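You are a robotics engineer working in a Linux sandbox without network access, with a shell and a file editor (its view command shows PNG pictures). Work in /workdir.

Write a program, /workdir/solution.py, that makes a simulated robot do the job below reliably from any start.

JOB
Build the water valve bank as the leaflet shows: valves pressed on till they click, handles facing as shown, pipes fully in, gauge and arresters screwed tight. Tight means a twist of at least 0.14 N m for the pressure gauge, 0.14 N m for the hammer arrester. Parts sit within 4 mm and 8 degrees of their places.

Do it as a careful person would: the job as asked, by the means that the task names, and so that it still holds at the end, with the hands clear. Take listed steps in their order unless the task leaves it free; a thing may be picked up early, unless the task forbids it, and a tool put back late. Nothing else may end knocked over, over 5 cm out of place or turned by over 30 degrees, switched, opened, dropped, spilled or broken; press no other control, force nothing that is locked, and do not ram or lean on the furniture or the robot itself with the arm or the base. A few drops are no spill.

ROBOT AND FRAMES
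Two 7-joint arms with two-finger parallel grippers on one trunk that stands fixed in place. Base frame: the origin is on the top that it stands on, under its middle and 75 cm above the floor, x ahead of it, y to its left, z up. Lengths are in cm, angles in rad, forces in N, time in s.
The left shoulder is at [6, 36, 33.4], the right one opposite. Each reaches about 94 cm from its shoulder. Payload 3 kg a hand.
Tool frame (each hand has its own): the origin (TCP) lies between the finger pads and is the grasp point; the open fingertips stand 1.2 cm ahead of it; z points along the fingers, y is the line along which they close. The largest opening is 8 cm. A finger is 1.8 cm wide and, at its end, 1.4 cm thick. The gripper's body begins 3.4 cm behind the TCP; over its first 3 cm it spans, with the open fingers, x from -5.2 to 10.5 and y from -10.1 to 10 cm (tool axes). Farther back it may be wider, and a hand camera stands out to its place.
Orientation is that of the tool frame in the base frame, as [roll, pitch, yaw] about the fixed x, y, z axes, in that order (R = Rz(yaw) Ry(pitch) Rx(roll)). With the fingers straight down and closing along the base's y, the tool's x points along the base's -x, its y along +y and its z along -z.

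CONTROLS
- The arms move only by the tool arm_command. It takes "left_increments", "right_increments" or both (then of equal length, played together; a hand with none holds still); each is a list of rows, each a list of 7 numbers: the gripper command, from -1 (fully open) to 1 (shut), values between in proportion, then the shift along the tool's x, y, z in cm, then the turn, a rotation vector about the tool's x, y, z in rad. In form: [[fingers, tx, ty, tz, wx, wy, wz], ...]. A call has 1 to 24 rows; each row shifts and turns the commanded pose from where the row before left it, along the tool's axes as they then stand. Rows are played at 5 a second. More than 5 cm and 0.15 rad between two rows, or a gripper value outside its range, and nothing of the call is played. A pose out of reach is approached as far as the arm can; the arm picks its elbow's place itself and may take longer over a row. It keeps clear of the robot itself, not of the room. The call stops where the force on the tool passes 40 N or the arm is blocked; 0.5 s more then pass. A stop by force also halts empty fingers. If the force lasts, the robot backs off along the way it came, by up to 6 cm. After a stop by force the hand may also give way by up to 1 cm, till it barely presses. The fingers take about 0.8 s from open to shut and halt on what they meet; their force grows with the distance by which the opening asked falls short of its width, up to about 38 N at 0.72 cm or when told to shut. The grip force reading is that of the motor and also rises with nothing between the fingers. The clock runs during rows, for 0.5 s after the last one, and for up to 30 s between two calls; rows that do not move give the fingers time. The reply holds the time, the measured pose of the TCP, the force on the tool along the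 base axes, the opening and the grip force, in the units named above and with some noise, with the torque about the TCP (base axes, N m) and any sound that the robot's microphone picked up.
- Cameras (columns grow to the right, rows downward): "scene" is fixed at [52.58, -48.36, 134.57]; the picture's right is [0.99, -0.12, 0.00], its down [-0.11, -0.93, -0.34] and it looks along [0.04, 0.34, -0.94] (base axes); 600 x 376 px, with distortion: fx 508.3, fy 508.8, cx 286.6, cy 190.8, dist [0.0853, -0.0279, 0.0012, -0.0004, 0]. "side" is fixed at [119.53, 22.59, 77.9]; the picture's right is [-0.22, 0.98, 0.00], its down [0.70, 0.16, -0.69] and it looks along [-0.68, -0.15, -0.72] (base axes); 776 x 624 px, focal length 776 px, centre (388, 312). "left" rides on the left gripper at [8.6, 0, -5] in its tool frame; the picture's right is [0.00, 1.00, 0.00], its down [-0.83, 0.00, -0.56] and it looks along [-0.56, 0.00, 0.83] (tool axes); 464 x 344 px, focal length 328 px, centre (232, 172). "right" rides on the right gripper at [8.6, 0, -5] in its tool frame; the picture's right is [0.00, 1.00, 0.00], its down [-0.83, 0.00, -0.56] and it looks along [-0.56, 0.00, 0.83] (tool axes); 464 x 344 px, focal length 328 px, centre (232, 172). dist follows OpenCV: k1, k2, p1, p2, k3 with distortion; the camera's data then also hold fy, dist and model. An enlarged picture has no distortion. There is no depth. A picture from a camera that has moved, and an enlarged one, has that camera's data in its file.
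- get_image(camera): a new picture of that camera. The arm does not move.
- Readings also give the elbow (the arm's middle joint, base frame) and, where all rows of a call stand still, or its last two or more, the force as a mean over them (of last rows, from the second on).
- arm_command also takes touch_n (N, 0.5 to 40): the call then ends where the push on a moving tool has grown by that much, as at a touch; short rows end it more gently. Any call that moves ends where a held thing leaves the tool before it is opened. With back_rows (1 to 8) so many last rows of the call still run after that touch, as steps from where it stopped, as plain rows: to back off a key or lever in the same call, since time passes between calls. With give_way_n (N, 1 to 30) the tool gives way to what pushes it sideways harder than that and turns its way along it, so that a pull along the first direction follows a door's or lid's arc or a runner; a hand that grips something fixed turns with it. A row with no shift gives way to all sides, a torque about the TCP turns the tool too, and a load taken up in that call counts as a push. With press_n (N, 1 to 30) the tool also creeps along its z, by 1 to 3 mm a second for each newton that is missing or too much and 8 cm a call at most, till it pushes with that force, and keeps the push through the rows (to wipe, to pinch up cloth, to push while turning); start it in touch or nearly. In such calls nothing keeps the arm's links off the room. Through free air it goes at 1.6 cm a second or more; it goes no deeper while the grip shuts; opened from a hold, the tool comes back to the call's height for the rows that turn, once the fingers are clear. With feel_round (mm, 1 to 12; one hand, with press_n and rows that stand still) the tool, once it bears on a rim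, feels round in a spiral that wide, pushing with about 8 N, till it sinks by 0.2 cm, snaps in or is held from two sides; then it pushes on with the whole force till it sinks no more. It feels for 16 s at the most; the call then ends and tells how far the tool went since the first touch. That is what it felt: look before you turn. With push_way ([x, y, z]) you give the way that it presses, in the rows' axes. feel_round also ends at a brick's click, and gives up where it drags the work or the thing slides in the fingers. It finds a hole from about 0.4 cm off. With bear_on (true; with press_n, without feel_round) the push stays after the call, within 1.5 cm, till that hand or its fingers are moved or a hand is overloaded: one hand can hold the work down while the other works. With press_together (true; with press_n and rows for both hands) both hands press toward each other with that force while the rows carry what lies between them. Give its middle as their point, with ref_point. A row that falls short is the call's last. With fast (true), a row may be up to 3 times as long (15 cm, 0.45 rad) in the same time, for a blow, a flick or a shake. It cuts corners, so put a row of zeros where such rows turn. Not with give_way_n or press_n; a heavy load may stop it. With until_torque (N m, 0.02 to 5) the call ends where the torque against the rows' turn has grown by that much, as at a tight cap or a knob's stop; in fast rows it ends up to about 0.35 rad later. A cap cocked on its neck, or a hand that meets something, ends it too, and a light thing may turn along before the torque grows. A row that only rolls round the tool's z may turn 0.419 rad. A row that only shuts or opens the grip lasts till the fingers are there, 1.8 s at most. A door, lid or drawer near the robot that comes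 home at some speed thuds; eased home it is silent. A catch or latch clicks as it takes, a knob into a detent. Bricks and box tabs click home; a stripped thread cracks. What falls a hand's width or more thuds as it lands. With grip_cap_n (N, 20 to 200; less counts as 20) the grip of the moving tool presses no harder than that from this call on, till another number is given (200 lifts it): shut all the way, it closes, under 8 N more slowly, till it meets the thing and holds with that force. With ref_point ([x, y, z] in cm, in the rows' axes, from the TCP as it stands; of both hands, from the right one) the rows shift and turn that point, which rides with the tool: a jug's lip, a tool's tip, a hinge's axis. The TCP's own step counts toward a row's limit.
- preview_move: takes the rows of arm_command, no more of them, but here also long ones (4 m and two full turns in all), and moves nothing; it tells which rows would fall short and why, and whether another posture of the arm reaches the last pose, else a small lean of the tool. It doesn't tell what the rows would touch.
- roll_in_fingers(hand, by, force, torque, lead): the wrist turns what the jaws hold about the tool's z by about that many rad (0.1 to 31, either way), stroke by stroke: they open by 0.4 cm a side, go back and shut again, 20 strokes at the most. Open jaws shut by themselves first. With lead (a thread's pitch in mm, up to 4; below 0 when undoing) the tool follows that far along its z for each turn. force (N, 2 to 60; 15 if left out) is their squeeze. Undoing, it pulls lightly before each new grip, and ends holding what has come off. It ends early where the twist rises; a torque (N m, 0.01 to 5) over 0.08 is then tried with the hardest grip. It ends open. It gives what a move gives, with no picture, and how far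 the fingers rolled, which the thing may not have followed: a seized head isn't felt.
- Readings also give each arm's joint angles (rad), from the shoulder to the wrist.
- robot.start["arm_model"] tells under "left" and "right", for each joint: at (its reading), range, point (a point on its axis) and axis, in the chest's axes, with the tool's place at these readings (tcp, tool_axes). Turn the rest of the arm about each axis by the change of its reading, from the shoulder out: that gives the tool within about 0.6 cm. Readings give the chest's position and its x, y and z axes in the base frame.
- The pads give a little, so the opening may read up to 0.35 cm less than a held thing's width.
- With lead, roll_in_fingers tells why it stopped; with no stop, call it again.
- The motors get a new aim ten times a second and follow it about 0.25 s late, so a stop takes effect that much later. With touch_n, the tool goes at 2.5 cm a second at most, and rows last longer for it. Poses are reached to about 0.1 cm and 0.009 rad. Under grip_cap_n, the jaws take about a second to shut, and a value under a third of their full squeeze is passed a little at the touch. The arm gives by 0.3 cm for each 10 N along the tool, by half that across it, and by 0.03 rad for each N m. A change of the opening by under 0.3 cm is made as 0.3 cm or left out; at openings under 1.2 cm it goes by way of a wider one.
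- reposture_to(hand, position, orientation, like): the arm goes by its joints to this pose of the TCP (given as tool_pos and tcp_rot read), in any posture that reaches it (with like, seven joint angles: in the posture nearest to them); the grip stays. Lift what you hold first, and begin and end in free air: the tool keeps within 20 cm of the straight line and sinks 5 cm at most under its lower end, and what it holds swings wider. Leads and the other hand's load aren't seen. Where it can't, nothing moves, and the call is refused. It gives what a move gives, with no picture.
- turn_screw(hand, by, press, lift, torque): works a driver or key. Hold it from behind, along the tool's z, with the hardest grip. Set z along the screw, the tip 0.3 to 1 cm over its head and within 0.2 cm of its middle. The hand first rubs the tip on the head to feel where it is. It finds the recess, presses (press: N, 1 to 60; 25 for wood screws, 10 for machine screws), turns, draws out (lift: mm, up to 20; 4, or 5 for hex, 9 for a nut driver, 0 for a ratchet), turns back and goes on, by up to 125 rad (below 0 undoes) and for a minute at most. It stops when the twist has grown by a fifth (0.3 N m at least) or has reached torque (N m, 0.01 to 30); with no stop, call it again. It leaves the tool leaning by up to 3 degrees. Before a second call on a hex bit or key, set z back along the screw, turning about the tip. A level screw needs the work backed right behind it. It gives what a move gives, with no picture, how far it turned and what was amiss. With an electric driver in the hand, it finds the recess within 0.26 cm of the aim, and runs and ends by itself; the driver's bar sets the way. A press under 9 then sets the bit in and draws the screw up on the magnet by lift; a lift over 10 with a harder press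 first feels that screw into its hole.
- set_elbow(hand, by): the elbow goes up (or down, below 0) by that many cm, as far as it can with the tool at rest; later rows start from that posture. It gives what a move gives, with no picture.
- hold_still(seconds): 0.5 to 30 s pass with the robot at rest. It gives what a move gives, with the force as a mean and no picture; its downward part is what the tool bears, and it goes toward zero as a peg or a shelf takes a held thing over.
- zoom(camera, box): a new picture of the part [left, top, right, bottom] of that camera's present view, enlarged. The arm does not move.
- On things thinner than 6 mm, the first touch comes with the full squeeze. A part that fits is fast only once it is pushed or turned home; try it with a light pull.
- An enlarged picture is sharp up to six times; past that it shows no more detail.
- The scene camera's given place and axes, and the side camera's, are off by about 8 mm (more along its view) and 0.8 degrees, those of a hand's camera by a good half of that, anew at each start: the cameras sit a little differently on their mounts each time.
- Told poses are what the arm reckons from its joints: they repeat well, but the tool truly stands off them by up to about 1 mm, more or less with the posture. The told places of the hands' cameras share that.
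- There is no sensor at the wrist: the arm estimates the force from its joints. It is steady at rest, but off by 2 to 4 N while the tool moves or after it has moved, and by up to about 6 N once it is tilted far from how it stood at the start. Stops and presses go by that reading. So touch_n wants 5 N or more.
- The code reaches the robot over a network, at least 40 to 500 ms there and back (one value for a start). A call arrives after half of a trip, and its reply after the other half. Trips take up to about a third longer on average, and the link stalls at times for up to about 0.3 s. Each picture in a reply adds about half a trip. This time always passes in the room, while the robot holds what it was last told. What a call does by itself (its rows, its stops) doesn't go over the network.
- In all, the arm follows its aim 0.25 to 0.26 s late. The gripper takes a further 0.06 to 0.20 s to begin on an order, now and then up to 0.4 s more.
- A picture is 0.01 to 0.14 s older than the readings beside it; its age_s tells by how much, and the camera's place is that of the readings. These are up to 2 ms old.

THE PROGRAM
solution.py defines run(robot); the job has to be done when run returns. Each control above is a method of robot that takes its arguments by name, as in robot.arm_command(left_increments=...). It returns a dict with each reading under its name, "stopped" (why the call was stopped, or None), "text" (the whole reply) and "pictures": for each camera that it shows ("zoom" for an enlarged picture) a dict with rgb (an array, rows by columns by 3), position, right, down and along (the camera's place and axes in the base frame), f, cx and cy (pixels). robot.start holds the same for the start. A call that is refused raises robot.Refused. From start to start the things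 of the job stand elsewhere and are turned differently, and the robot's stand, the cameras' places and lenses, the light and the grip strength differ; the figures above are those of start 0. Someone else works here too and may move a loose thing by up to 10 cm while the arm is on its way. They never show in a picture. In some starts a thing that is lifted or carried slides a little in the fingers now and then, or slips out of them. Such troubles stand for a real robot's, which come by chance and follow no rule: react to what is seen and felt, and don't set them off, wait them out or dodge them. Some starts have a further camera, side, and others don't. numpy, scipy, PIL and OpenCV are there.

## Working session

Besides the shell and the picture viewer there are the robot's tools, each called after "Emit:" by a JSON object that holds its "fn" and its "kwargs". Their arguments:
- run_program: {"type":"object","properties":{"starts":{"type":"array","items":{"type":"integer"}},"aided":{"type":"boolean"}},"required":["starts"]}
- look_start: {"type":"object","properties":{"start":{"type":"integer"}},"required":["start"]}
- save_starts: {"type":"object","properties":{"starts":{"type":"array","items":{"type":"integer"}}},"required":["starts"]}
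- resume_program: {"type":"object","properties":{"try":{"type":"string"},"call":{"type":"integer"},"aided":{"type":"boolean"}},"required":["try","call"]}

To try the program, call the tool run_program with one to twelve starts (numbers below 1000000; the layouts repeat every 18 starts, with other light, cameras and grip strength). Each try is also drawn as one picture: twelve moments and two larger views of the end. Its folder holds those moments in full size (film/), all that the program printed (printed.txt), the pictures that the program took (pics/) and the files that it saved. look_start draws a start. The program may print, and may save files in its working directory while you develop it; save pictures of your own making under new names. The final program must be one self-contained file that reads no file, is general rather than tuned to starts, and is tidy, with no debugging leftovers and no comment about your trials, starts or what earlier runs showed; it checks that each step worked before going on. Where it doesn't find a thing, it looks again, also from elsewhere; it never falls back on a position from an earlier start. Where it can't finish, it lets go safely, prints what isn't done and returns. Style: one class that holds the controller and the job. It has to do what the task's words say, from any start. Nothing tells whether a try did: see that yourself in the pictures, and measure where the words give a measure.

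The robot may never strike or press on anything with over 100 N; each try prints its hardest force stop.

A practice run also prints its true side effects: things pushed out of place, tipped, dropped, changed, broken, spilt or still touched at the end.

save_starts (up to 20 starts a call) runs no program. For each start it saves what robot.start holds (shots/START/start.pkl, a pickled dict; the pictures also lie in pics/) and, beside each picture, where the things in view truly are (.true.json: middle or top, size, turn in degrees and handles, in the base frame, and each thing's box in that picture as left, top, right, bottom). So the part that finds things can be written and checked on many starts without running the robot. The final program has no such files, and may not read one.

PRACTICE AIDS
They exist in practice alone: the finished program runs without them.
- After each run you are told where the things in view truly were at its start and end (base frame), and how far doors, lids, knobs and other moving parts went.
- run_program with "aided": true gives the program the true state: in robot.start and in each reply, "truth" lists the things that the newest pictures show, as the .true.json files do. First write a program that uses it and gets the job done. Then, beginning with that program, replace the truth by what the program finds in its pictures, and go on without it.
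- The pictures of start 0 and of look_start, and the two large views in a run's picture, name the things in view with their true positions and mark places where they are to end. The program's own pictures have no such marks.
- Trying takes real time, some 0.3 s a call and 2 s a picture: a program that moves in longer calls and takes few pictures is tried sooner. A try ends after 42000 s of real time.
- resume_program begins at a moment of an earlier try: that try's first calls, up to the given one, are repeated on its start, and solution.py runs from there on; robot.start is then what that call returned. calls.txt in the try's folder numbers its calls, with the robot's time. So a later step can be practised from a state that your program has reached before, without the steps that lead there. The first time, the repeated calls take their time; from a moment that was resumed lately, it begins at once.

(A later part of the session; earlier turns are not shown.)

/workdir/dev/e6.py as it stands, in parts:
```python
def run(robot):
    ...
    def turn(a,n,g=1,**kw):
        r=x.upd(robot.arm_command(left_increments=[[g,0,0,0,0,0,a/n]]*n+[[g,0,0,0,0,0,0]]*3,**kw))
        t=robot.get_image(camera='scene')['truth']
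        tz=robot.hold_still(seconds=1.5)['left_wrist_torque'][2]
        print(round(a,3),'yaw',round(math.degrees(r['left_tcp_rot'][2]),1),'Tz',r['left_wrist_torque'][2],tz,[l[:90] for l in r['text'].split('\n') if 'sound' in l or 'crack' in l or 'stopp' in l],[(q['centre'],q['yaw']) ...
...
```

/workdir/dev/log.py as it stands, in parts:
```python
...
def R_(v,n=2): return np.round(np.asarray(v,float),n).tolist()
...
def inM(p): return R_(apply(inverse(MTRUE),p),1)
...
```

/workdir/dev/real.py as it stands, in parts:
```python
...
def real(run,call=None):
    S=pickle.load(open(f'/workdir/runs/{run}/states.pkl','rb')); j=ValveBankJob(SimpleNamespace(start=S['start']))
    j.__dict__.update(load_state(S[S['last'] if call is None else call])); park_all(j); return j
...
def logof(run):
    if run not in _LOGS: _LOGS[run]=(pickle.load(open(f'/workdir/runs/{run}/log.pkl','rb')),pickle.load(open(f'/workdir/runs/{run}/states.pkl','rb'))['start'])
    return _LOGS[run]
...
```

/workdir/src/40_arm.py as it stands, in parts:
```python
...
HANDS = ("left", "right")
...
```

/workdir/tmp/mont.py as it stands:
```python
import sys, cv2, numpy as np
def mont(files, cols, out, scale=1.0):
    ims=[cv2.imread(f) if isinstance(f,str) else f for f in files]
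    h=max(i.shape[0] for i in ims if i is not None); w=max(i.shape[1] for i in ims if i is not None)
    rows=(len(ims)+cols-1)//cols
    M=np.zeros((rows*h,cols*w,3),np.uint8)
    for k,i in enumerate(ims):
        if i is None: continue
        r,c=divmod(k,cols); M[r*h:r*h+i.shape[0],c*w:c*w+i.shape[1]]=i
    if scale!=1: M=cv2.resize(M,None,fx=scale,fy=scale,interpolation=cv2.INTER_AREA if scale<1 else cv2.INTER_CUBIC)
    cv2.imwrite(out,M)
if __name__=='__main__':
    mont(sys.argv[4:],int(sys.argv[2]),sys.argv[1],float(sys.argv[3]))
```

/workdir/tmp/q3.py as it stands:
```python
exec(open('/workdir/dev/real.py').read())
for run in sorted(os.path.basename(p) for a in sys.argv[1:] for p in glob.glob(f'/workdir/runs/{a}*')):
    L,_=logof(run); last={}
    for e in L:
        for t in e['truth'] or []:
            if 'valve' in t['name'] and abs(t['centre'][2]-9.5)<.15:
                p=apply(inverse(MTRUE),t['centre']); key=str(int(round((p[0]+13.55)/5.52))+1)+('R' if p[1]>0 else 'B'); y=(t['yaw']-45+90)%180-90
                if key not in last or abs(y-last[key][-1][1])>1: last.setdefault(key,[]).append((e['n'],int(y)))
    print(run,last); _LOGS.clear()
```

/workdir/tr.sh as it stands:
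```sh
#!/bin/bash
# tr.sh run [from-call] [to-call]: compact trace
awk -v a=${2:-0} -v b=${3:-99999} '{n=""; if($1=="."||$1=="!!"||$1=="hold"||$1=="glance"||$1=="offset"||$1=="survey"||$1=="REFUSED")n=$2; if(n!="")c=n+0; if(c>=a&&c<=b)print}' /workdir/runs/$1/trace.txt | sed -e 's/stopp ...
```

```bash
cd /workdir && W=200 ./tr.sh 024_start208 225 240 | cut -c1-230; W=200 ./tr.sh 024_start208 350 360 | cut -c1-230;  W=200 ./tr.sh 024_start208 590 668 | cut -c1-200
```

```text
  hold 225 aim m[0.89] w2.57 tcp[-0.05,-0.03,5.41] ax[-0.011,-0.029,-1.0] err[0.02,-0.03,-0.02] y42.0 t2/1
   aim m[0.9] part-seat [0.21,-0.22,12.66] bank [0.1,-0.1] 0.1 spin [0.003,0.012,0.012]
  hold 228 aim m[0.86,0.91,0.92,0.47,0.22] w2.57 tcp[-0.02,-0.01,5.44] ax[-0.013,-0.029,-1.0] err[-0.02,-0.06,-0.03] y43.0 t2/0
   aim m[0.91] part-seat [0.03,-0.01,5.17] bank [0.07,-0.13] 0.1 spin [-0.003,0.002,-0.015]
  hold 230 aim m[0.86,0.9,0.88,0.46,0.17] w2.57 tcp[-0.04,-0.04,5.44] ax[-0.008,-0.03,-1.0] err[0.02,-0.05,-0.02] y42.0 t1/1
   aim m[0.86] part-seat [-0.09,0.03,3.34] bank [0.08,-0.17] 0.1 spin [-0.002,-0.011,-0.0]
    . 232 t676 set_on arm_ r {touch_n: 6} p[38.4,-1.04,13.04] F[0.9,1.2,-4.1] Tz0.05 w2.57  ["TOUCH row 8
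    . 233 t678 set_on arm_ r {press_n: 24} p[38.47,-0.99,11.91] F[-6.1,-2.7,20.3] Tz0.09 w2.57  [heard: snap]
  hold 234 aim m[0.88] w2.57 tcp[-0.05,-0.05,5.45] ax[-0.011,-0.03,-0.999] err[0.02,-0.12,-0.03] y42.0 t1/1
   aim m[0.85] part-seat [-0.08,0.02,-0.04] bank [0.07,-0.2] 0.0 spin [0.011,-0.007,0.011]
    . 235 t681 press_home arm_ r {press_n: 30} p[38.48,-0.96,11.42] F[0.2,-1.0,0.0] Tz0.14 w2.57  [stopped in row 7 (right hand): the force on the tool passed its limit at 47 N (the readings are from 
    . 236 t683 press_home arm_ r {press_n: 30} p[38.51,-0.94,11.41] F[-5.6,-9.1,28.8] Tz0.11 w2.57  []
    . 237 t686 press_home arm_ r {press_n: 5} p[38.5,-0.94,11.42] F[0.7,-1.3,2.4] Tz0.09 w2.57  []
  hold 238 aim m[0.87,0.9,0.41,0.21,0.12] w2.57 tcp[0.1,-0.1,5.08] ax[-0.031,-0.029,-0.999] err[-0.01,0.05,-0.15] y42.0 t0/2
   aim m[0.86] part-seat [-0.13,0.1,-0.18] bank [0.1,-0.19] -0.0 spin [0.028,-0.006,-0.002]
  hold 351 aim m[0.9] w2.54 tcp[-0.12,-0.06,5.52] ax[-0.014,-0.0,-1.0] err[0.09,-0.1,0.02] y-134.0 t179/0
   aim m[0.88] part-seat [-0.02,0.02,3.39] bank [0.18,-0.1] 0.2 spin [0.002,-0.004,0.003]
    . 354 t897 set_on arm_ r {press_n: 24} p[46.3,6.89,12.02] F[-6.3,-3.4,23.0] Tz0.03 w2.54  []
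  hold 355 aim m[0.86,0.85,0.85,0.26,0.22] w2.54 tcp[-0.09,-0.05,5.49] ax[-0.007,-0.0,-1.0] err[0.09,-0.03,0.04] y-134.0 t180/0
   aim m[0.88] part-seat [-0.02,-0.0,-0.02] bank [0.2,-0.12] 0.2 spin [0.0,0.0,0.002]
    . 356 t899 press_home arm_ r {press_n: 30} p[46.31,6.9,11.97] F[1.2,2.0,0.1] Tz0.06 w2.57  [stopped in row 3 (right hand): the force on the tool passed its limit at 40 N (the readings are from aft
    . 357 t901 press_home arm_ r {press_n: 30} p[46.31,6.95,11.94] F[-9.1,-8.0,27.5] Tz0.16 w2.54  []
    . 358 t904 press_home arm_ r {press_n: 30} p[46.32,6.96,11.94] F[-10.4,-9.1,29.2] Tz0.04 w2.54  []
    . 359 t906 press_home arm_ r {press_n: 5} p[46.33,6.94,11.94] F[-0.5,0.0,3.3] Tz0.06 w2.54  []
  hold 360 aim m[0.88] w2.54 tcp[-0.07,-0.02,5.46] ax[-0.01,0.003,-1.0] err[0.0,-0.1,-0.01] y-134.0 t180/0
   aim m[0.88] part-seat [-0.02,0.01,-0.06] bank [0.21,-0.12] 0.2 spin [0.003,0.005,0.001]
  glance 590 True err[0.04,-0.21,0.14] y-137.0 t90/90 loose 9 of 8
  hold 596 pick m[0.87,0.87,0.88,0.04,0.08] w4.09 tcp[0.65,-0.38,1.94] ax[-1.0,0.002,0.015] err[-0.0,-0.16,0.32] y-136.0 t90/91
  meeting ([-16.4,0.1,20.0],0.28,0.0) 1.5s
  hold 599 hand_over m[0.78,0.82,0.79,0.07,0.13] w4.09 tcp[0.7,-0.44,2.09] ax[-1.0,-0.018,0.025] err[-0.1,0.05,0.12] y115.0 t134/47
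  hold 603 hand_over m[0.78,0.79,0.79,0.07,0.12] w4.09 tcp[0.73,-0.43,2.11] ax[-1.0,-0.016,0.027] err[-0.1,0.06,0.15] y115.0 t134/47
  hold 610 hand_over m[0.56,0.95] SLID w2.54 tcp[0.05,-0.05,5.45] ax[-0.016,-0.006,-1.0] err[0.07,-0.09,0.09] y115.0 t134/46
   !! 612 set_on the blue valve cannot be seated the way it is held fit 0.95
blue valve at port 4: the blue valve cannot be seated the way it is held
    . 617 t1388 put_down arm_ r {touch_n: 6} p[27.26,-1.86,6.45] F[2.5,2.9,-1.6] Tz0.0 w2.54  ["TOUCH row 11
  survey 644 missing [] [] 4s
  plan (right,blue valve,[-22.1,11.8,3.9],use,0,w,2.7,np.float64(4.3),lean,0.0,cost,0.22) 1.4s
  glance 648 True err[0.04,-0.17,0.0] y91.0 t180/0 loose 8 of 8
  glance 650 True err[0.13,-0.23,0.0] y91.0 t180/0 loose 8 of 8
  hold 656 pick m[0.99] w2.67 tcp[0.1,-0.06,5.43] ax[-0.007,-0.003,-1.0] err[0.04,-0.17,0.02] y90.0 t179/0
  hold 658 aim m[0.97] w2.67 tcp[-0.03,-0.01,5.47] ax[-0.01,-0.005,-1.0] err[0.06,0.02,0.05] y-135.0 t180/0
   aim m[0.9] part-seat [0.02,-0.2,12.67] bank [0.22,-0.02] 0.2 spin [0.002,0.006,0.0]
  hold 661 aim m[0.99] w2.67 tcp[-0.03,-0.02,5.46] ax[-0.01,-0.005,-1.0] err[0.12,-0.03,0.0] y-135.0 t179/0
   aim m[0.89] part-seat [-0.07,0.07,5.18] bank [0.23,-0.03] 0.2 spin [-0.004,-0.004,0.0]
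  hold 663 aim m[0.98] w2.67 tcp[-0.04,0.03,5.45] ax[-0.008,-0.004,-1.0] err[0.09,-0.05,0.01] y-135.0 t180/0
   aim m[0.93] part-seat [0.05,0.04,3.37] bank [0.22,-0.03] 0.1 spin [0.001,0.005,0.007]
    . 666 t1473 set_on arm_ r {press_n: 24} p[56.95,4.36,11.96] F[-10.0,-4.9,22.0] Tz0.13 w2.67  []
  hold 667 aim m[0.98] w2.67 tcp[0.0,0.03,5.45] ax[0.001,-0.004,-1.0] err[0.01,-0.07,0.02] y-135.0 t179/1
   aim m[0.91] part-seat [0.02,-0.0,-0.0] bank [0.22,-0.03] 0.2 spin [0.006,-0.006,0.001]
    . 668 t1476 press_home arm_ r {press_n: 30} p[56.96,4.36,11.95] F[-10.4,-6.3,29.0] Tz0.17 w2.67  []
```

```bash
cd /workdir && cat > tmp/r3.py <<'E'
exec(open('/workdir/dev/real.py').read())
L,_=logof('024_start199'); ims=[]
for e in L:
    if 769<=e['n']<=784:
        print(e['n'],e['cam'],e['tag'],e['st']['time'],R_(e['st']['left_tool_pos']),e['st']['left_force'],e['st']['left_wrist_torque'])
        for t in e['truth']:
            if np.linalg.norm(np.subtract(t['centre'][:2],(49.1,-3.8)))<1.5: print('    ',t)
        if e['n'] in(772,774,778,783): ims.append(cv2.resize(cv2.imdecode(e['pic']['rgb'],1)[:,:,::-1],(696,516),interpolation=cv2.INTER_CUBIC))
cv2.imwrite('tmp/a.png',np.vstack([np.hstack(ims[:2]),np.hstack(ims[2:4])]))
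E
python3 tmp/r3.py
```

```text
769 left mount/set_on/aim/check_hold 1724.1 [48.77, -3.56, 30.84] [0.2, -1.2, 1.9] [0.13, -0.05, -0.03]
     {'name': 'blue pipe', 'centre': [48.8, -3.6, 28.2], 'size': [1.5, 1.5, 10.0], 'yaw': -61.0, 'tilt': 0, 'foot_top_z': [23.2, 33.2]}
     {'name': 'blue valve', 'centre': [49.3, -4.2, 9.7], 'size': [2.7, 4.2, 6.0], 'yaw': 28.0, 'tilt': 1, 'foot_top_z': [6.6, 12.7]}
772 left mount/set_on/aim/check_hold 1729.3 [48.93, -3.6, 23.08] [0.2, 1.6, 0.6] [-0.17, -0.09, 0.09]
     {'name': 'blue pipe', 'centre': [48.9, -3.6, 20.5], 'size': [1.5, 1.5, 10.0], 'yaw': -61.0, 'tilt': 1, 'foot_top_z': [15.5, 25.5]}
     {'name': 'blue valve', 'centre': [49.3, -4.2, 9.7], 'size': [2.7, 4.2, 6.0], 'yaw': 28.0, 'tilt': 1, 'foot_top_z': [6.6, 12.7]}
774 left mount/set_on/aim/check_hold 1731.4 [48.83, -3.59, 21.31] [-0.6, 1.0, 2.4] [-0.14, -0.12, -0.1]
     {'name': 'blue pipe', 'centre': [48.8, -3.6, 18.7], 'size': [1.5, 1.5, 10.0], 'yaw': -62.0, 'tilt': 0, 'foot_top_z': [13.7, 23.7]}
     {'name': 'blue valve', 'centre': [49.3, -4.2, 9.7], 'size': [2.7, 4.2, 6.0], 'yaw': 28.0, 'tilt': 1, 'foot_top_z': [6.6, 12.7]}
778 left mount/set_on/aim/check_hold 1738.2 [49.03, -3.73, 17.8] [-1.4, 0.5, 24.8] [0.35, 0.06, 0.05]
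     {'name': 'blue pipe', 'centre': [49.0, -3.7, 15.2], 'size': [1.5, 1.5, 10.0], 'yaw': -63.0, 'tilt': 1, 'foot_top_z': [10.2, 20.2]}
     {'name': 'blue valve', 'centre': [49.3, -4.2, 9.5], 'size': [2.7, 4.2, 6.0], 'yaw': 28.0, 'tilt': 1, 'foot_top_z': [6.5, 12.5]}
783 left mount/secure 1745.8 [48.93, -3.6, 23.76] [0.7, -0.6, 2.8] [0.03, -0.02, -0.05]
     {'name': 'blue pipe', 'centre': [48.9, -3.6, 15.2], 'size': [1.5, 1.5, 10.0], 'yaw': -64.0, 'tilt': 0, 'foot_top_z': [10.2, 20.2]}
     {'name': 'blue valve', 'centre': [49.3, -4.2, 9.5], 'size': [2.7, 4.2, 6.0], 'yaw': 28.0, 'tilt': 0, 'foot_top_z': [6.5, 12.5]}
```

View /workdir/tmp/a.png

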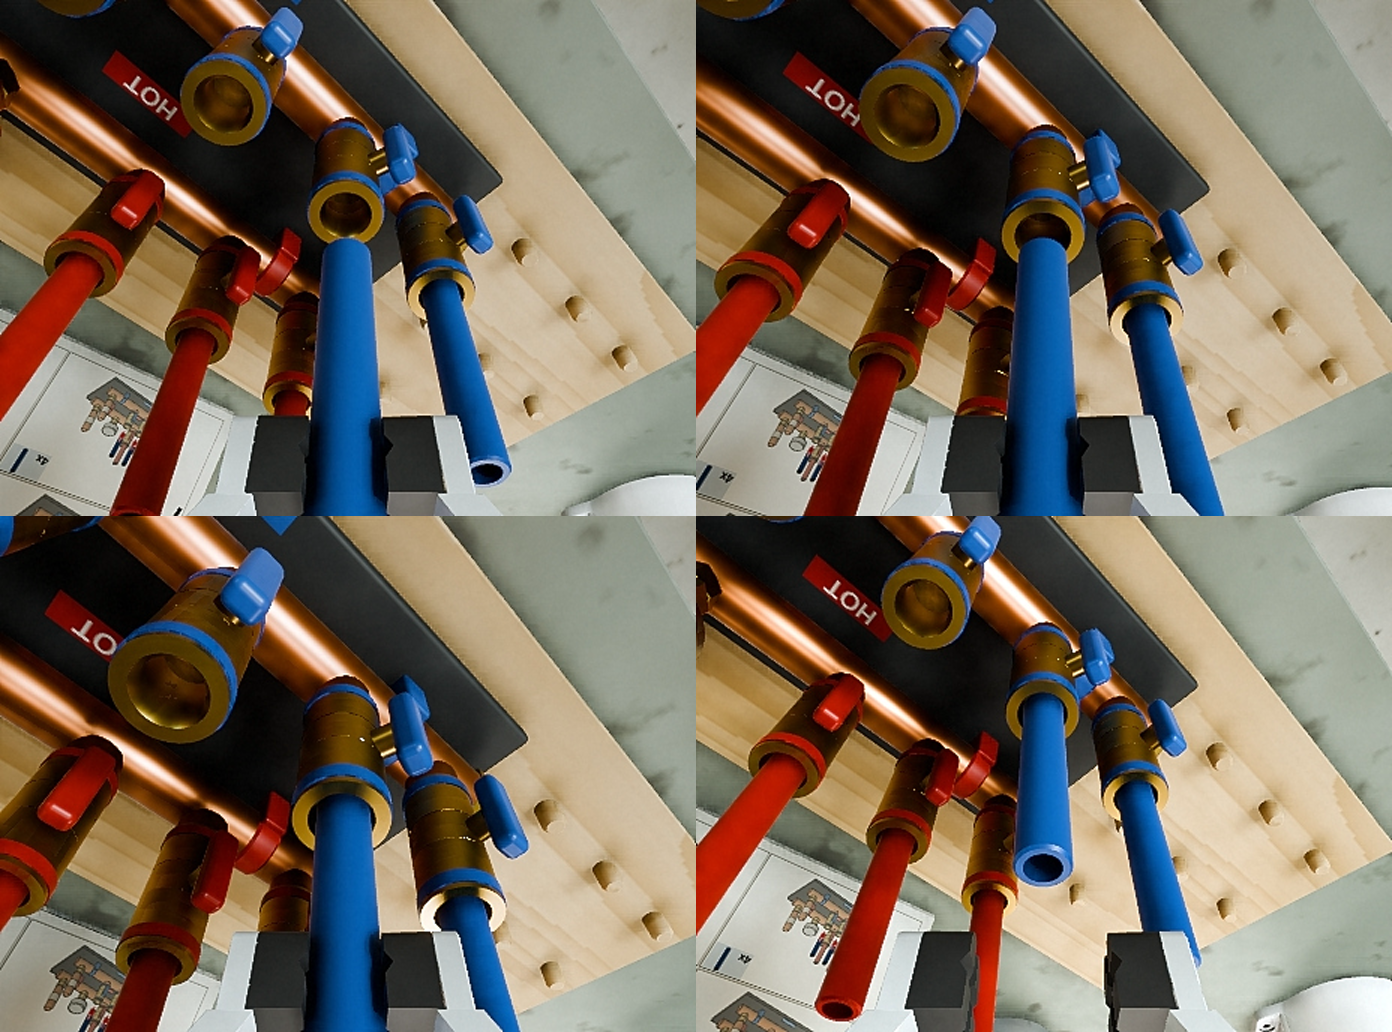

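```bash
cd /workdir && sed -i "s/abs(t\['centre'\]\[2\]-9.5)<.15/abs(t['centre'][2]-9.7)<.45/; s/if key not in last or abs(y-last\[key\]\[-1\]\[1\])>1: last.setdefault(key,\[\]).append((e\['n'\],int(y)))/if key not in last or abs(y-last[key][-1][1])>1 or abs(t['centre'][2]-last[key][-1][2])>.05: last.setdefault(key,[]).append((e['n'],int(y),t['centre'][2]))/" tmp/q3.py && python3 tmp/q3.py 024 021; W=200 ./tr.sh 024_start199 500 575 | cut -c1-200
```

```text
021_start0 {'1R': [(208, 0, 9.5)], '2R': [(255, 0, 9.5)], '3R': [(326, 1, 9.5)], '1B': [(374, 0, 9.5)], '2B': [(420, 1, 9.5)], '3B': [(466, 1, 9.5), (700, -1, 9.5)], '4B': [(513, 1, 9.5)]}
021_start100 {'1R': [(243, -2, 9.5), (727, -6, 9.5), (737, -10, 9.5)], '2R': [(294, 2, 9.5)], '3R': [(341, 1, 9.5)], '1B': [(394, 0, 9.5)], '2B': [(507, 0, 9.5)], '3B': [(593, 0, 9.5)], '4B': [(678, 1, 9.5)]}
021_start186 {'1R': [(209, -1, 9.5), (214, 1, 9.5)], '2R': [(258, 0, 9.5)], '3R': [(373, 4, 9.5)], '1B': [(402, 0, 9.5)], '2B': [(448, 2, 9.5)], '3B': [(510, 1, 9.5)]}
021_start189 {'1R': [(210, 2, 9.5)], '2R': [(279, 0, 9.5)], '3R': [(385, 1, 9.5)], '1B': [(433, 1, 9.5), (765, -1, 9.5)], '2B': [(479, 1, 9.5)], '3B': [(525, 0, 9.5)], '4B': [(599, 3, 9.5)]}
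024_start199 {'1R': [(325, 0, 9.5)], '2R': [(368, -3, 9.5)], '3R': [(415, 0, 9.5)], '1B': [(459, 1, 9.5)], '2B': [(522, -1, 9.5), (646, -17, 9.7), (778, -17, 9.5)], '3B': [(565, 0, 9.5)], '4B': [(616, -1, 9.5)]}
024_start201 {'1R': [(227, 1, 9.5)], '2R': [(278, -4, 9.5)], '3R': [(343, 0, 9.5)], '1B': [(389, -2, 9.5)], '2B': [(435, -3, 9.5)], '3B': [(480, 0, 9.5)], '4B': [(531, 1, 9.5)]}
024_start203 {}
024_start205 {'1R': [(231, 5, 9.5), (236, 1, 9.5)], '2R': [(280, 1, 9.5)], '3R': [(327, -1, 9.8), (331, -1, 9.6), (568, 0, 9.5)], '1B': [(375, 1, 9.5)], '2B': [(421, 0, 9.5)], '3B': [(506, -1, 9.5)], '4B': [(593, -1, 9.5)]}
024_start208 {'1R': [(234, -3, 9.5)], '2R': [(282, 0, 9.5)], '3R': [(355, 1, 9.5)], '1B': [(404, 0, 9.5)], '2B': [(447, 0, 9.5)], '3B': [(530, 0, 9.5)], '4B': [(667, 0, 9.5)]}
024_start211 {'1R': [(193, 1, 9.5)], '2R': [(238, 1, 9.5)], '3R': [(304, 0, 9.6), (308, 0, 9.5)], '1B': [(352, 2, 9.5)], '2B': [(398, 1, 9.5)], '3B': [(444, 1, 9.5)], '4B': [(491, -1, 9.5)]}
  hold 502 hand_over m[0.65,0.68,0.09,0.12,0.12] w4.09 tcp[0.72,0.41,2.0] ax[-1.0,0.01,0.026] err[-0.05,0.35,0.12] y73.0 t50/52
  hold 509 hand_over m[0.73,0.93] SLID w2.58 tcp[0.09,-0.02,5.4] ax[-0.017,-0.015,-1.0] err[-0.1,0.08,0.13] y73.0 t50/50
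  hold 513 aim m[1.0] w2.58 tcp[0.04,0.01,5.37] ax[-0.024,-0.012,-1.0] err[-0.06,-0.01,0.06] y44.0 t1/1
   aim m[0.88] part-seat [0.18,-0.05,12.77] bank [-0.02,0.15] 0.2 spin [0.007,0.007,0.021]
  hold 516 aim m[0.97] w2.58 tcp[0.04,0.05,5.41] ax[-0.022,-0.01,-1.0] err[-0.13,0.1,0.1] y44.0 t1/0
   aim m[0.92] part-seat [-0.1,-0.01,5.2] bank [-0.03,0.16] 0.3 spin [-0.004,0.002,0.006]
  hold 518 aim m[0.97] w2.58 tcp[0.07,-0.01,5.34] ax[-0.021,-0.01,-1.0] err[-0.1,0.1,0.08] y45.0 t0/0
   aim m[0.93] part-seat [-0.03,0.04,3.33] bank [0.02,0.16] 0.3 spin [-0.001,-0.005,-0.006]
    . 520 t1285 set_on arm_ r {touch_n: 6} p[48.85,-3.59,13.04] F[0.3,0.4,1.3] Tz0.01 w2.58  ["TOUCH row 9
    . 521 t1287 set_on arm_ r {press_n: 24} p[48.89,-3.53,11.95] F[-9.5,-5.6,24.1] Tz0.08 w2.58  [heard: snap]
  hold 522 aim m[0.97] w2.58 tcp[0.06,0.0,5.39] ax[-0.018,-0.013,-1.0] err[-0.07,0.1,0.07] y44.0 t0/0
   aim m[0.91] part-seat [-0.01,0.04,-0.01] bank [0.02,0.15] 0.3 spin [0.002,-0.006,0.014]
    . 523 t1290 press_home arm_ r {press_n: 30} p[48.9,-3.53,11.94] F[-7.8,-4.8,27.3] Tz0.09 w2.58  []
    . 524 t1292 press_home arm_ r {press_n: 5} p[48.9,-3.53,11.95] F[-1.2,0.4,3.5] Tz0.07 w2.58  []
  hold 525 aim m[0.97] w2.58 tcp[0.06,0.01,5.39] ax[-0.019,-0.013,-1.0] err[-0.07,0.1,0.06] y44.0 t0/0
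   aim m[0.9] part-seat [-0.02,0.03,-0.01] bank [0.04,0.15] 0.3 spin [0.003,-0.005,0.014]
  offset 528 blue valve at port 2 True m[0.91] 0.98 z0.0 spin-1.6 err[-0.09,0.05,0.0] y44.0 t0/0
== blue valve at port 3 call 529 t1297.9 cpu 357
  plan (right,blue valve,[-30.6,18.1,2.4],use,1,w,2.7,np.float64(4.3),lean,0.26,cost,5.08) 13.8s
  glance 532 True err[0.01,0.07,0.13] y101.0 t85/85 loose 10 of 9
  glance 534 True err[0.02,0.12,0.16] y101.0 t85/85 loose 10 of 9
  hold 540 pick m[0.94] w2.62 tcp[-0.63,-0.39,1.76] ax[-0.966,0.001,0.259] err[0.05,-0.01,0.01] y104.0 t85/96
  meeting ([-18.3,-2.1,20.2],0.13,0.0) 3.7s
  hold 542 hand_over m[0.75,0.73,0.73,0.12,0.13] w2.62 tcp[-0.44,-0.51,1.76] ax[-0.972,-0.016,0.236] err[-0.05,-0.0,0.13] y-30.0 t127/53
  hold 546 hand_over m[0.75,0.75,0.74,0.13,0.09] w2.62 tcp[-0.5,-0.47,1.73] ax[-0.973,-0.015,0.231] err[-0.06,-0.04,0.14] y-30.0 t127/53
  hold 553 hand_over m[0.95] w2.69 tcp[0.06,-0.09,5.24] ax[-0.006,-0.002,-1.0] err[-0.12,0.16,0.03] y-30.0 t127/52
  hold 556 aim m[0.97] w2.69 tcp[0.09,-0.0,5.24] ax[0.004,-0.002,-1.0] err[-0.01,0.09,0.08] y-136.0 t179/1
   aim m[0.92] part-seat [-0.18,-0.08,12.66] bank [0.04,0.11] 0.2 spin [-0.001,-0.009,-0.001]
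  hold 559 aim m[0.96] w2.69 tcp[0.07,0.02,5.24] ax[0.005,-0.001,-1.0] err[-0.08,0.06,0.12] y-136.0 t180/0
   aim m[0.92] part-seat [-0.0,-0.03,5.13] bank [0.03,0.13] 0.2 spin [0.003,0.002,0.002]
  hold 561 aim m[0.96] w2.69 tcp[0.09,0.02,5.24] ax[0.008,-0.001,-1.0] err[0.03,0.07,0.07] y-136.0 t180/0
   aim m[0.92] part-seat [0.01,-0.03,3.4] bank [0.04,0.15] 0.2 spin [0.001,-0.001,0.005]
    . 564 t1372 set_on arm_ l {press_n: 24} p[52.84,0.29,11.85] F[-6.0,6.8,21.4] Tz0.0 w2.69  []
  hold 565 aim m[0.97] w2.69 tcp[0.09,0.03,5.24] ax[0.008,-0.002,-1.0] err[-0.04,0.03,0.12] y-135.0 t180/0
   aim m[0.93] part-seat [0.03,-0.07,0.07] bank [0.04,0.15] 0.3 spin [0.001,0.002,-0.003]
    . 566 t1375 press_home arm_ l {press_n: 30} p[52.84,0.29,11.85] F[-8.5,8.7,27.8] Tz0.02 w2.69  []
    . 567 t1377 press_home arm_ l {press_n: 5} p[52.85,0.28,11.85] F[-0.2,0.7,2.8] Tz0.01 w2.69  []
  hold 568 aim m[0.97] w2.69 tcp[0.1,0.03,5.24] ax[0.01,-0.002,-1.0] err[-0.05,0.04,0.11] y-135.0 t180/0
   aim m[0.92] part-seat [0.01,-0.07,0.07] bank [0.05,0.15] 0.3 spin [0.001,-0.003,-0.004]
  offset 571 blue valve at port 3 True m[0.9] 0.95 z0.0 spin-1.0 err[-0.06,0.06,0.0] y-135.0 t180/0
== blue valve at port 4 call 572 t1382.1 cpu 379
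  plan (left,blue valve,[-39.5,-5.5,2.4],use,2,w,4.15,np.float64(5.75),lean,0.07,cost,5.35) 6.8s
   REFUSED 572 reposture_to left [26.0,-25.0,18.0] it found no way there; nothing moved
  glance 575 True err[-0.05,-0.09,0.2] y32.0 t90/89 loose 9 of 8
```

```bash
cd /workdir && cat > tmp/r3.py <<'E'
exec(open('/workdir/dev/real.py').read())
L,_=logof('024_start199')
for e in L:
    if 520<=e['n']<=700:
        s=[(t['centre'],t['yaw'],t['tilt']) for t in e['truth'] if np.linalg.norm(np.subtract(t['centre'][:2],(49.3,-4.2)))<1.0 and 'valve' in t['name']]
        print(e['n'],e['cam'],e['tag'][6:],e['st']['time'],inM(np.array(e['st'][e['cam']+'_tool_pos'])) if e['cam'] in HANDS else '',s)
E
python3 tmp/r3.py; W=200 ./tr.sh 024_start199 575 660 | cut -c1-200 | grep -v "hold.*aim"
```

```text
522 right set_on/aim/check_hold 1287.3 [-7.9, -4.6, 12.0] [([49.4, -4.1, 9.5], 44.0, 0)]
525 right secure/press_home/aim/check_hold 1292.5 [-7.9, -4.6, 12.0] [([49.4, -4.1, 9.5], 44.0, 0)]
528 right secure 1296.0 [-8.1, -4.7, 17.8] [([49.4, -4.1, 9.5], 44.0, 0)]
532 right fetch/pick 1315.5 [-29.5, 13.1, 18.6] [([49.4, -4.1, 9.5], 44.0, 0)]
534 right fetch/pick 1317.7 [-29.7, 15.3, 9.8] [([49.4, -4.1, 9.5], 44.0, 0)]
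540 right fetch/pick/check_hold 1326.8 [-29.9, 17.1, 16.1] [([49.4, -4.1, 9.5], 44.0, 0)]
542 right fetch/hand_over/check_hold 1333.4 [-18.2, -2.1, 20.2] [([49.4, -4.1, 9.5], 44.0, 0)]
546 right fetch/hand_over/check_hold 1341.4 [-18.3, -2.1, 20.2] [([49.4, -4.1, 9.5], 44.0, 0)]
547 left fetch/hand_over 1341.4 [-12.4, 3.7, 25.7] [([49.4, -4.1, 9.5], 44.0, 0)]
553 left fetch/hand_over/check_hold 1349.5 [-16.0, 0.4, 21.6] [([49.4, -4.1, 9.5], 44.0, 0)]
556 left set_on/aim/check_hold 1358.2 [-2.6, -4.6, 24.4] [([49.4, -4.1, 9.5], 44.0, 0)]
559 left set_on/aim/check_hold 1363.3 [-2.4, -4.6, 17.0] [([49.4, -4.1, 9.5], 44.0, 0)]
561 left set_on/aim/check_hold 1365.3 [-2.4, -4.6, 15.2] [([49.4, -4.1, 9.5], 44.0, 0)]
565 left set_on/aim/check_hold 1372.0 [-2.4, -4.7, 11.8] [([49.4, -4.1, 9.5], 44.0, 0)]
568 left secure/press_home/aim/check_hold 1377.2 [-2.4, -4.7, 11.8] [([49.4, -4.1, 9.5], 44.0, 0)]
571 left secure 1380.1 [-2.5, -4.6, 17.8] [([49.4, -4.1, 9.5], 44.0, 0)]
575 left fetch/pick 1394.1 [-39.5, -3.8, 18.2] [([49.4, -4.1, 9.5], 44.0, 0)]
577 left fetch/pick 1396.0 [-38.5, -4.1, 9.2] [([49.4, -4.1, 9.5], 44.0, 0)]
581 left fetch/pick 1405.5 [-37.9, -5.1, 18.5] [([49.4, -4.1, 9.5], 44.0, 0)]
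583 left fetch/pick 1407.8 [-38.5, -4.8, 9.5] [([49.4, -4.1, 9.5], 44.0, 0)]
590 left fetch/pick/check_hold 1417.9 [-38.7, -4.6, 15.6] [([49.4, -4.1, 9.5], 44.0, 0)]
592 left fetch/hand_over/check_hold 1425.9 [-23.6, 3.4, 20.0] [([49.4, -4.1, 9.5], 44.0, 0)]
596 left fetch/hand_over/check_hold 1434.0 [-23.6, 3.4, 19.9] [([49.4, -4.1, 9.5], 44.0, 0)]
597 right fetch/hand_over 1434.0 [-24.8, -3.7, 25.9] [([49.4, -4.1, 9.5], 44.0, 0)]
603 right fetch/hand_over/check_hold 1442.0 [-24.5, 0.9, 22.3] [([49.4, -4.1, 9.5], 44.0, 0)]
607 right set_on/aim/check_hold 1450.9 [3.1, -4.6, 24.7] [([49.4, -4.1, 9.5], 44.0, 0)]
610 right set_on/aim/check_hold 1456.0 [3.0, -4.6, 17.1] [([49.4, -4.1, 9.5], 44.0, 0)]
612 right set_on/aim/check_hold 1458.1 [3.0, -4.5, 15.3] [([49.4, -4.1, 9.5], 44.0, 0)]
616 right set_on/aim/check_hold 1464.4 [3.1, -4.5, 12.0] [([49.4, -4.1, 9.5], 44.0, 0)]
619 right secure/press_home/aim/check_hold 1469.5 [3.1, -4.5, 12.0] [([49.4, -4.1, 9.5], 44.0, 0)]
623 right secure 1473.8 [3.0, -4.6, 18.0] [([49.4, -4.1, 9.5], 44.0, 0)]
627 right fetch/pick 1481.7 [16.0, 13.0, 24.5] [([49.4, -4.1, 9.5], 44.0, 0)]
629 right fetch/pick 1483.5 [16.0, 13.1, 15.5] [([49.4, -4.1, 9.5], 44.0, 0)]
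635 right fetch/pick/check_hold 1492.3 [16.1, 13.2, 21.4] [([49.4, -4.1, 9.5], 44.0, 0)]
637 right set_on/aim/check_hold 1496.4 [-13.7, 4.7, 26.8] [([49.4, -4.1, 9.5], 44.0, 0)]
640 right set_on/aim/check_hold 1500.2 [-13.5, 4.6, 23.2] [([49.4, -4.1, 9.5], 44.0, 0)]
642 right set_on/aim/check_hold 1502.3 [-13.5, 4.7, 21.3] [([49.4, -4.1, 9.5], 44.0, 0)]
646 right set_on/aim/check_hold 1509.3 [-13.3, 4.6, 17.6] [([49.2, -4.2, 9.7], 28.0, 2)]
651 right secure 1518.2 [-13.6, 4.5, 23.4] [([49.2, -4.2, 9.7], 28.0, 2)]
659 left grip_again 1537.0 [-13.5, 4.6, 25.2] [([49.2, -4.2, 9.7], 28.0, 2)]
668 left secure 1553.2 [-13.4, 4.7, 23.6] [([49.2, -4.2, 9.7], 28.0, 1)]
672 left fetch/pick 1561.6 [22.6, -2.8, 24.5] [([49.2, -4.2, 9.7], 28.0, 1)]
674 left fetch/pick 1563.8 [22.4, -2.7, 15.5] [([49.2, -4.2, 9.7], 28.0, 1)]
680 left fetch/pick/check_hold 1573.0 [22.6, -2.7, 21.5] [([49.2, -4.2, 9.7], 28.0, 1)]
683 left set_on/aim/check_hold 1579.1 [-8.0, 4.7, 30.9] [([49.2, -4.2, 9.7], 28.0, 1)]
686 left set_on/aim/check_hold 1585.2 [-8.0, 4.6, 23.1] [([49.2, -4.2, 9.7], 28.0, 1)]
688 left set_on/aim/check_hold 1587.5 [-8.0, 4.5, 21.4] [([49.2, -4.2, 9.7], 28.0, 1)]
692 left set_on/aim/check_hold 1595.2 [-8.0, 4.5, 17.8] [([49.2, -4.2, 9.7], 28.0, 1)]
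697 left secure 1603.5 [-8.0, 4.6, 23.7] [([49.2, -4.2, 9.7], 28.0, 1)]
  glance 575 True err[-0.05,-0.09,0.2] y32.0 t90/89 loose 9 of 8
  glance 577 True err[-0.05,-0.03,0.09] y32.0 t90/90 loose 9 of 8
  plan (left,blue valve,[-39.4,-5.6,2.3],use,1,w,4.15,np.float64(5.75),lean,0.04,cost,4.11) 1.3s
  glance 581 True err[-0.13,0.09,0.11] y32.0 t90/90 loose 9 of 8
  glance 583 True err[-0.16,0.07,0.12] y32.0 t90/90 loose 9 of 8
  hold 590 pick m[0.83,0.81,0.83,0.08,0.07] w4.12 tcp[0.75,0.3,2.11] ax[-1.0,-0.001,-0.0] err[-0.02,0.08,0.19] y44.0 t90/91
  meeting ([-23.6,3.4,19.9],0.59,0.0) 3.2s
  hold 592 hand_over m[0.68,0.76,0.74,0.1,0.06] w4.12 tcp[0.76,0.27,2.16] ax[-1.0,-0.008,0.009] err[-0.12,0.25,0.12] y80.0 t49/51
  hold 596 hand_over m[0.67,0.74,0.74,0.11,0.08] w4.12 tcp[0.77,0.29,2.12] ax[-1.0,-0.009,0.008] err[-0.13,0.22,0.12] y80.0 t49/51
  hold 603 hand_over m[0.79,0.96] SLID w2.65 tcp[0.06,-0.03,5.49] ax[-0.015,-0.006,-1.0] err[-0.12,0.09,0.06] y80.0 t49/49
   aim m[0.88] part-seat [0.13,0.07,12.78] bank [-0.05,0.15] 0.2 spin [-0.001,0.006,0.016]
   aim m[0.92] part-seat [0.04,-0.02,5.18] bank [-0.09,0.15] 0.3 spin [0.006,-0.001,-0.006]
   aim m[0.93] part-seat [0.01,0.01,3.36] bank [-0.07,0.14] 0.2 spin [-0.002,0.005,-0.009]
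    . 614 t1462 set_on arm_ r {touch_n: 6} p[56.63,4.26,13.02] F[0.6,2.0,-2.2] Tz0.19 w2.65  ["TOUCH row 9
    . 615 t1464 set_on arm_ r {press_n: 24} p[56.67,4.28,12.0] F[-6.8,-4.8,23.0] Tz0.11 w2.65  [heard: snap]
   aim m[0.9] part-seat [0.04,0.05,0.01] bank [-0.07,0.14] 0.3 spin [0.006,-0.002,0.008]
    . 617 t1467 press_home arm_ r {press_n: 30} p[56.67,4.29,12.0] F[-9.5,-7.0,28.9] Tz0.13 w2.65  []
    . 618 t1470 press_home arm_ r {press_n: 5} p[56.67,4.29,12.0] F[1.0,1.3,3.5] Tz0.15 w2.65  []
   aim m[0.9] part-seat [0.05,0.06,0.01] bank [-0.05,0.15] 0.3 spin [0.004,-0.001,0.011]
  offset 623 blue valve at port 4 True m[0.91] 0.95 z0.0 spin-0.8 err[-0.16,0.02,0.0] y44.0 t0/0
== red pipe at port 1 call 624 t1475.7 cpu 396
  plan (right,red pipe,[16.0,13.1,5.9],use,0,w,1.5,np.float64(3.1),lean,0.0,cost,0.02) 1.8s
  glance 627 True err[-0.1,-0.0,-0.0] y180.0 t0/0 loose 8 of 7
  glance 629 True err[-0.07,0.09,0.0] y180.0 t0/0 loose 8 of 7
  hold 635 pick m[1.0] w1.45 tcp[0.01,-0.02,7.65] ax[-0.0,0.001,-1.0] err[-0.06,-0.0,-0.1] y-179.0 t0/0
   aim m[0.88] part-seat [-0.12,-0.15,9.0] bank [0.02,0.11] 0.4 spin [0.007,0.0,0.0]
   aim m[0.87] part-seat [-0.02,-0.02,5.34] bank [0.03,0.1] 0.3 spin [0.002,-0.004,-0.0]
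   aim m[0.85] part-seat [-0.04,-0.03,3.48] bank [0.02,0.08] 0.3 spin [0.004,0.002,0.0]
    . 645 t1509 set_on arm_ r {press_n: 24} p[38.59,-0.86,17.55] F[-4.2,-1.4,23.6] Tz0.11 w1.38  []
   aim m[0.77,0.77] part-seat [0.13,0.23,-0.24] bank [0.04,0.09] 0.2 spin [-0.014,-0.002,0.0]
    . 647 t1513 press_home arm_ r {press_n: 30} p[38.64,-0.84,17.54] F[-4.1,-2.2,29.7] Tz0.12 w1.38  []
    . 648 t1516 press_home arm_ r {press_n: 5} p[38.52,-0.89,17.55] F[1.6,1.6,5.3] Tz0.04 w1.38  []
  offset 651 red pipe at port 1 False m[0.82] 0.75 z0.41 spin-0.0 err[-0.12,-0.16,0.41] y-172.0 t2/0
  plan (left,red pipe,[-13.5,4.7,15.6],use,0,w,1.5,np.float64(3.1),lean,0.0,cost,0.01) 0.5s
  offset 659 red pipe at port 1 True m[0.78,0.8] 0.92 z0.0 spin-0.0 err[-0.05,-0.09,0.0] y-172.0 t2/0
```

```bash
cd /workdir && cat > tmp/r3.py <<'E'
exec(open('/workdir/dev/real.py').read())
L,_=logof('024_start199'); ims=[]
for e in L:
    if e['n'] in (640,642,646,651):
        print(e['n'],e['cam'],e['tag'],e['st']['time'],R_(e['st']['right_tool_pos']),e['st']['right_tcp_rot'],e['st']['right_force'],e['st']['right_wrist_torque'],e['st']['right_joint angles'],e['st']['left_tool_pos'])
        print('    ',[(t['name'][0]+t['name'].split()[-1][0],inM(t['centre']),t['yaw'],t['tilt']) for t in e['truth'] if t['centre'][2]>7])
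        ims.append(cv2.resize(cv2.imdecode(e['pic']['rgb'],1)[:,:,::-1],(696,516),interpolation=cv2.INTER_CUBIC))
cv2.imwrite('tmp/a.png',np.vstack([np.hstack(ims[:2]),np.hstack(ims[2:4])]))
E
python3 tmp/r3.py; sed -n 640,652p runs/024_start199/calls.txt | tr '\n' ';';  W=200 ./tr.sh 024_start205 320 338 | cut -c1-200
```

```text
640 right mount/set_on/aim/check_hold 1500.2 [38.43, -0.96, 23.17] [3.134, 0.007, -1.827] [-0.5, 1.2, 0.4] [-0.29, -0.02, 0.15] [0.787, -0.068, 0.035, 2.433, 0.016, 0.771, -0.504] [35.94, 66.02, 39.99]
     [('rp', [-13.6, 4.6, 20.6], -179.0, 0), ('bv', [3.1, -5.3, 9.5], 44.0, 0), ('bv', [-13.4, -5.4, 9.5], -134.0, 180), ('bv', [-2.5, -5.3, 9.5], -135.0, 180), ('bv', [-8.0, -5.3, 9.5], 44.0, 0), ('rv', [-8.0, 3.9, 9.5], 42.0, 0), ('rv', [-13.5, 3.9, 9.5], 45.0, 0), ('rv', [-2.5, 3.9, 9.5], 45.0, 0), ('pg', [5.2, 4.7, 8.9], 76.0, 0), ('ha', [13.2, -4.5, 11.4], 90.0, 0)]
642 right mount/set_on/aim/check_hold 1502.3 [38.38, -0.95, 21.32] [-3.142, 0.014, -1.827] [-0.4, 1.1, 0.5] [-0.11, -0.15, -0.02] [0.785, -0.037, 0.038, 2.456, 0.01, 0.71, -0.499] [35.94, 66.02, 39.99]
     [('rp', [-13.6, 4.6, 18.8], -178.0, 0), ('bv', [3.1, -5.3, 9.5], 44.0, 0), ('bv', [-13.4, -5.4, 9.5], -134.0, 180), ('bv', [-2.5, -5.3, 9.5], -135.0, 180), ('bv', [-8.0, -5.3, 9.5], 44.0, 0), ('rv', [-8.0, 3.9, 9.5], 42.0, 0), ('rv', [-13.5, 3.9, 9.5], 45.0, 0), ('rv', [-2.5, 3.9, 9.5], 45.0, 0), ('pg', [5.2, 4.7, 8.9], 76.0, 0), ('ha', [13.2, -4.5, 11.4], 90.0, 0)]
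646 right mount/set_on/aim/check_hold 1509.3 [38.59, -0.86, 17.55] [3.137, 0.025, -1.826] [-4.2, -1.4, 23.6] [-0.35, 0.06, 0.11] [0.777, 0.047, 0.042, 2.475, 0.026, 0.599, -0.517] [35.93, 66.02, 40.0]
     [('rp', [-13.2, 4.7, 15.2], -172.0, 2), ('bv', [3.1, -5.3, 9.5], 44.0, 0), ('bv', [-13.5, -5.3, 9.5], -134.0, 180), ('bv', [-2.5, -5.3, 9.5], -135.0, 180), ('bv', [-8.2, -5.3, 9.7], 28.0, 2), ('rv', [-8.0, 3.9, 9.5], 42.0, 0), ('rv', [-13.3, 3.9, 9.5], 46.0, 2), ('rv', [-2.5, 3.9, 9.5], 45.0, 0), ('pg', [5.3, 4.6, 8.9], 76.0, 0), ('ha', [13.2, -4.5, 11.4], 90.0, 0)]
651 right mount/secure 1518.2 [38.43, -1.11, 23.37] [3.138, 0.017, -1.827] [0.4, 0.4, 0.6] [-0.12, -0.1, 0.02] [0.77, -0.079, 0.051, 2.443, 0.021, 0.761, -0.51] [35.95, 66.01, 39.99]
     [('rp', [-13.3, 4.7, 15.2], -172.0, 2), ('bv', [3.1, -5.3, 9.5], 44.0, 0), ('bv', [-13.4, -5.4, 9.5], -134.0, 180), ('bv', [-2.5, -5.3, 9.5], -135.0, 180), ('bv', [-8.2, -5.3, 9.7], 28.0, 2), ('rv', [-8.0, 3.9, 9.5], 42.0, 0), ('rv', [-13.4, 3.9, 9.5], 45.0, 2), ('rv', [-2.5, 3.9, 9.5], 45.0, 0), ('pg', [5.3, 4.6, 8.9], 76.0, 0), ('ha', [13.2, -4.5, 11.4], 90.0, 0)]
640 1500.3 s get_image;641 1502.3 s arm_command;642 1502.5 s get_image;643 1504.0 s arm_command;644 1507.0 s arm_command;645 1509.3 s arm_command;646 1509.5 s get_image;647 1513.4 s arm_command;648 1515.6 s arm_command;649 1516.7 s arm_command;650 1518.2 s arm_command;651 1518.3 s get_image;652 1520.0 s arm_command;  hold 321 aim m[0.95] w2.67 tcp[-0.06,0.08,5.42] ax[-0.017,0.003,-1.0] err[-0.06,-0.07,0.11] y45.0 t1/0
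   aim m[0.95] part-seat [-0.07,0.03,5.17] bank [0.01,0.14] 0.3 spin [-0.001,-0.001,0.003]
  hold 323 aim m[0.94] w2.67 tcp[-0.07,0.1,5.43] ax[-0.017,0.003,-1.0] err[-0.06,-0.05,0.11] y45.0 t1/0
   aim m[0.94] part-seat [0.04,0.08,3.36] bank [-0.02,0.12] 0.3 spin [-0.001,-0.0,-0.001]
    . 325 t808 set_on arm_ r {touch_n: 6} p[46.14,6.98,13.18] F[-0.4,-0.6,2.1] Tz-0.03 w2.67  ["TOUCH row 8
    . 326 t810 set_on arm_ r {press_n: 24} p[46.21,7.15,12.23] F[-6.7,-2.3,20.4] Tz0.05 w2.67  []
  hold 327 aim m[0.92] w2.67 tcp[-0.1,0.09,5.32] ax[-0.053,-0.008,-0.999] err[-0.0,-0.05,0.14] y44.0 t3/2
   aim m[0.92] part-seat [0.08,-0.02,0.32] bank [-0.0,0.11] 0.3 spin [0.031,-0.003,0.014]
    . 328 t812 press_home arm_ r {press_n: 30} p[46.24,7.15,12.04] F[-9.5,-5.6,28.5] Tz-0.08 w2.67  [heard: snap]
    . 329 t815 press_home arm_ r {press_n: 30} p[46.24,7.15,12.04] F[-7.0,-3.7,27.8] Tz-0.07 w2.67  []
    . 330 t817 press_home arm_ r {press_n: 5} p[46.22,7.08,12.04] F[-0.6,3.7,3.4] Tz-0.03 w2.67  []
  hold 331 aim m[0.91] w2.67 tcp[-0.06,0.11,5.34] ax[-0.041,-0.006,-0.999] err[-0.03,-0.09,0.12] y44.0 t2/1
   aim m[0.92] part-seat [0.08,-0.02,0.13] bank [-0.02,0.12] 0.2 spin [0.019,-0.002,0.014]
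  offset 334 red valve at port 3 True m[0.95] 0.92 z0.0 spin-0.5 err[-0.08,-0.11,-0.1] y44.0 t2/0
== blue valve at port 1 call 335 t821.3 cpu 141
  plan (left,blue valve,[-28.7,-11.7,2.3],use,1,w,2.7,np.float64(4.3),lean,0.06,cost,2.54) 0.8s
```

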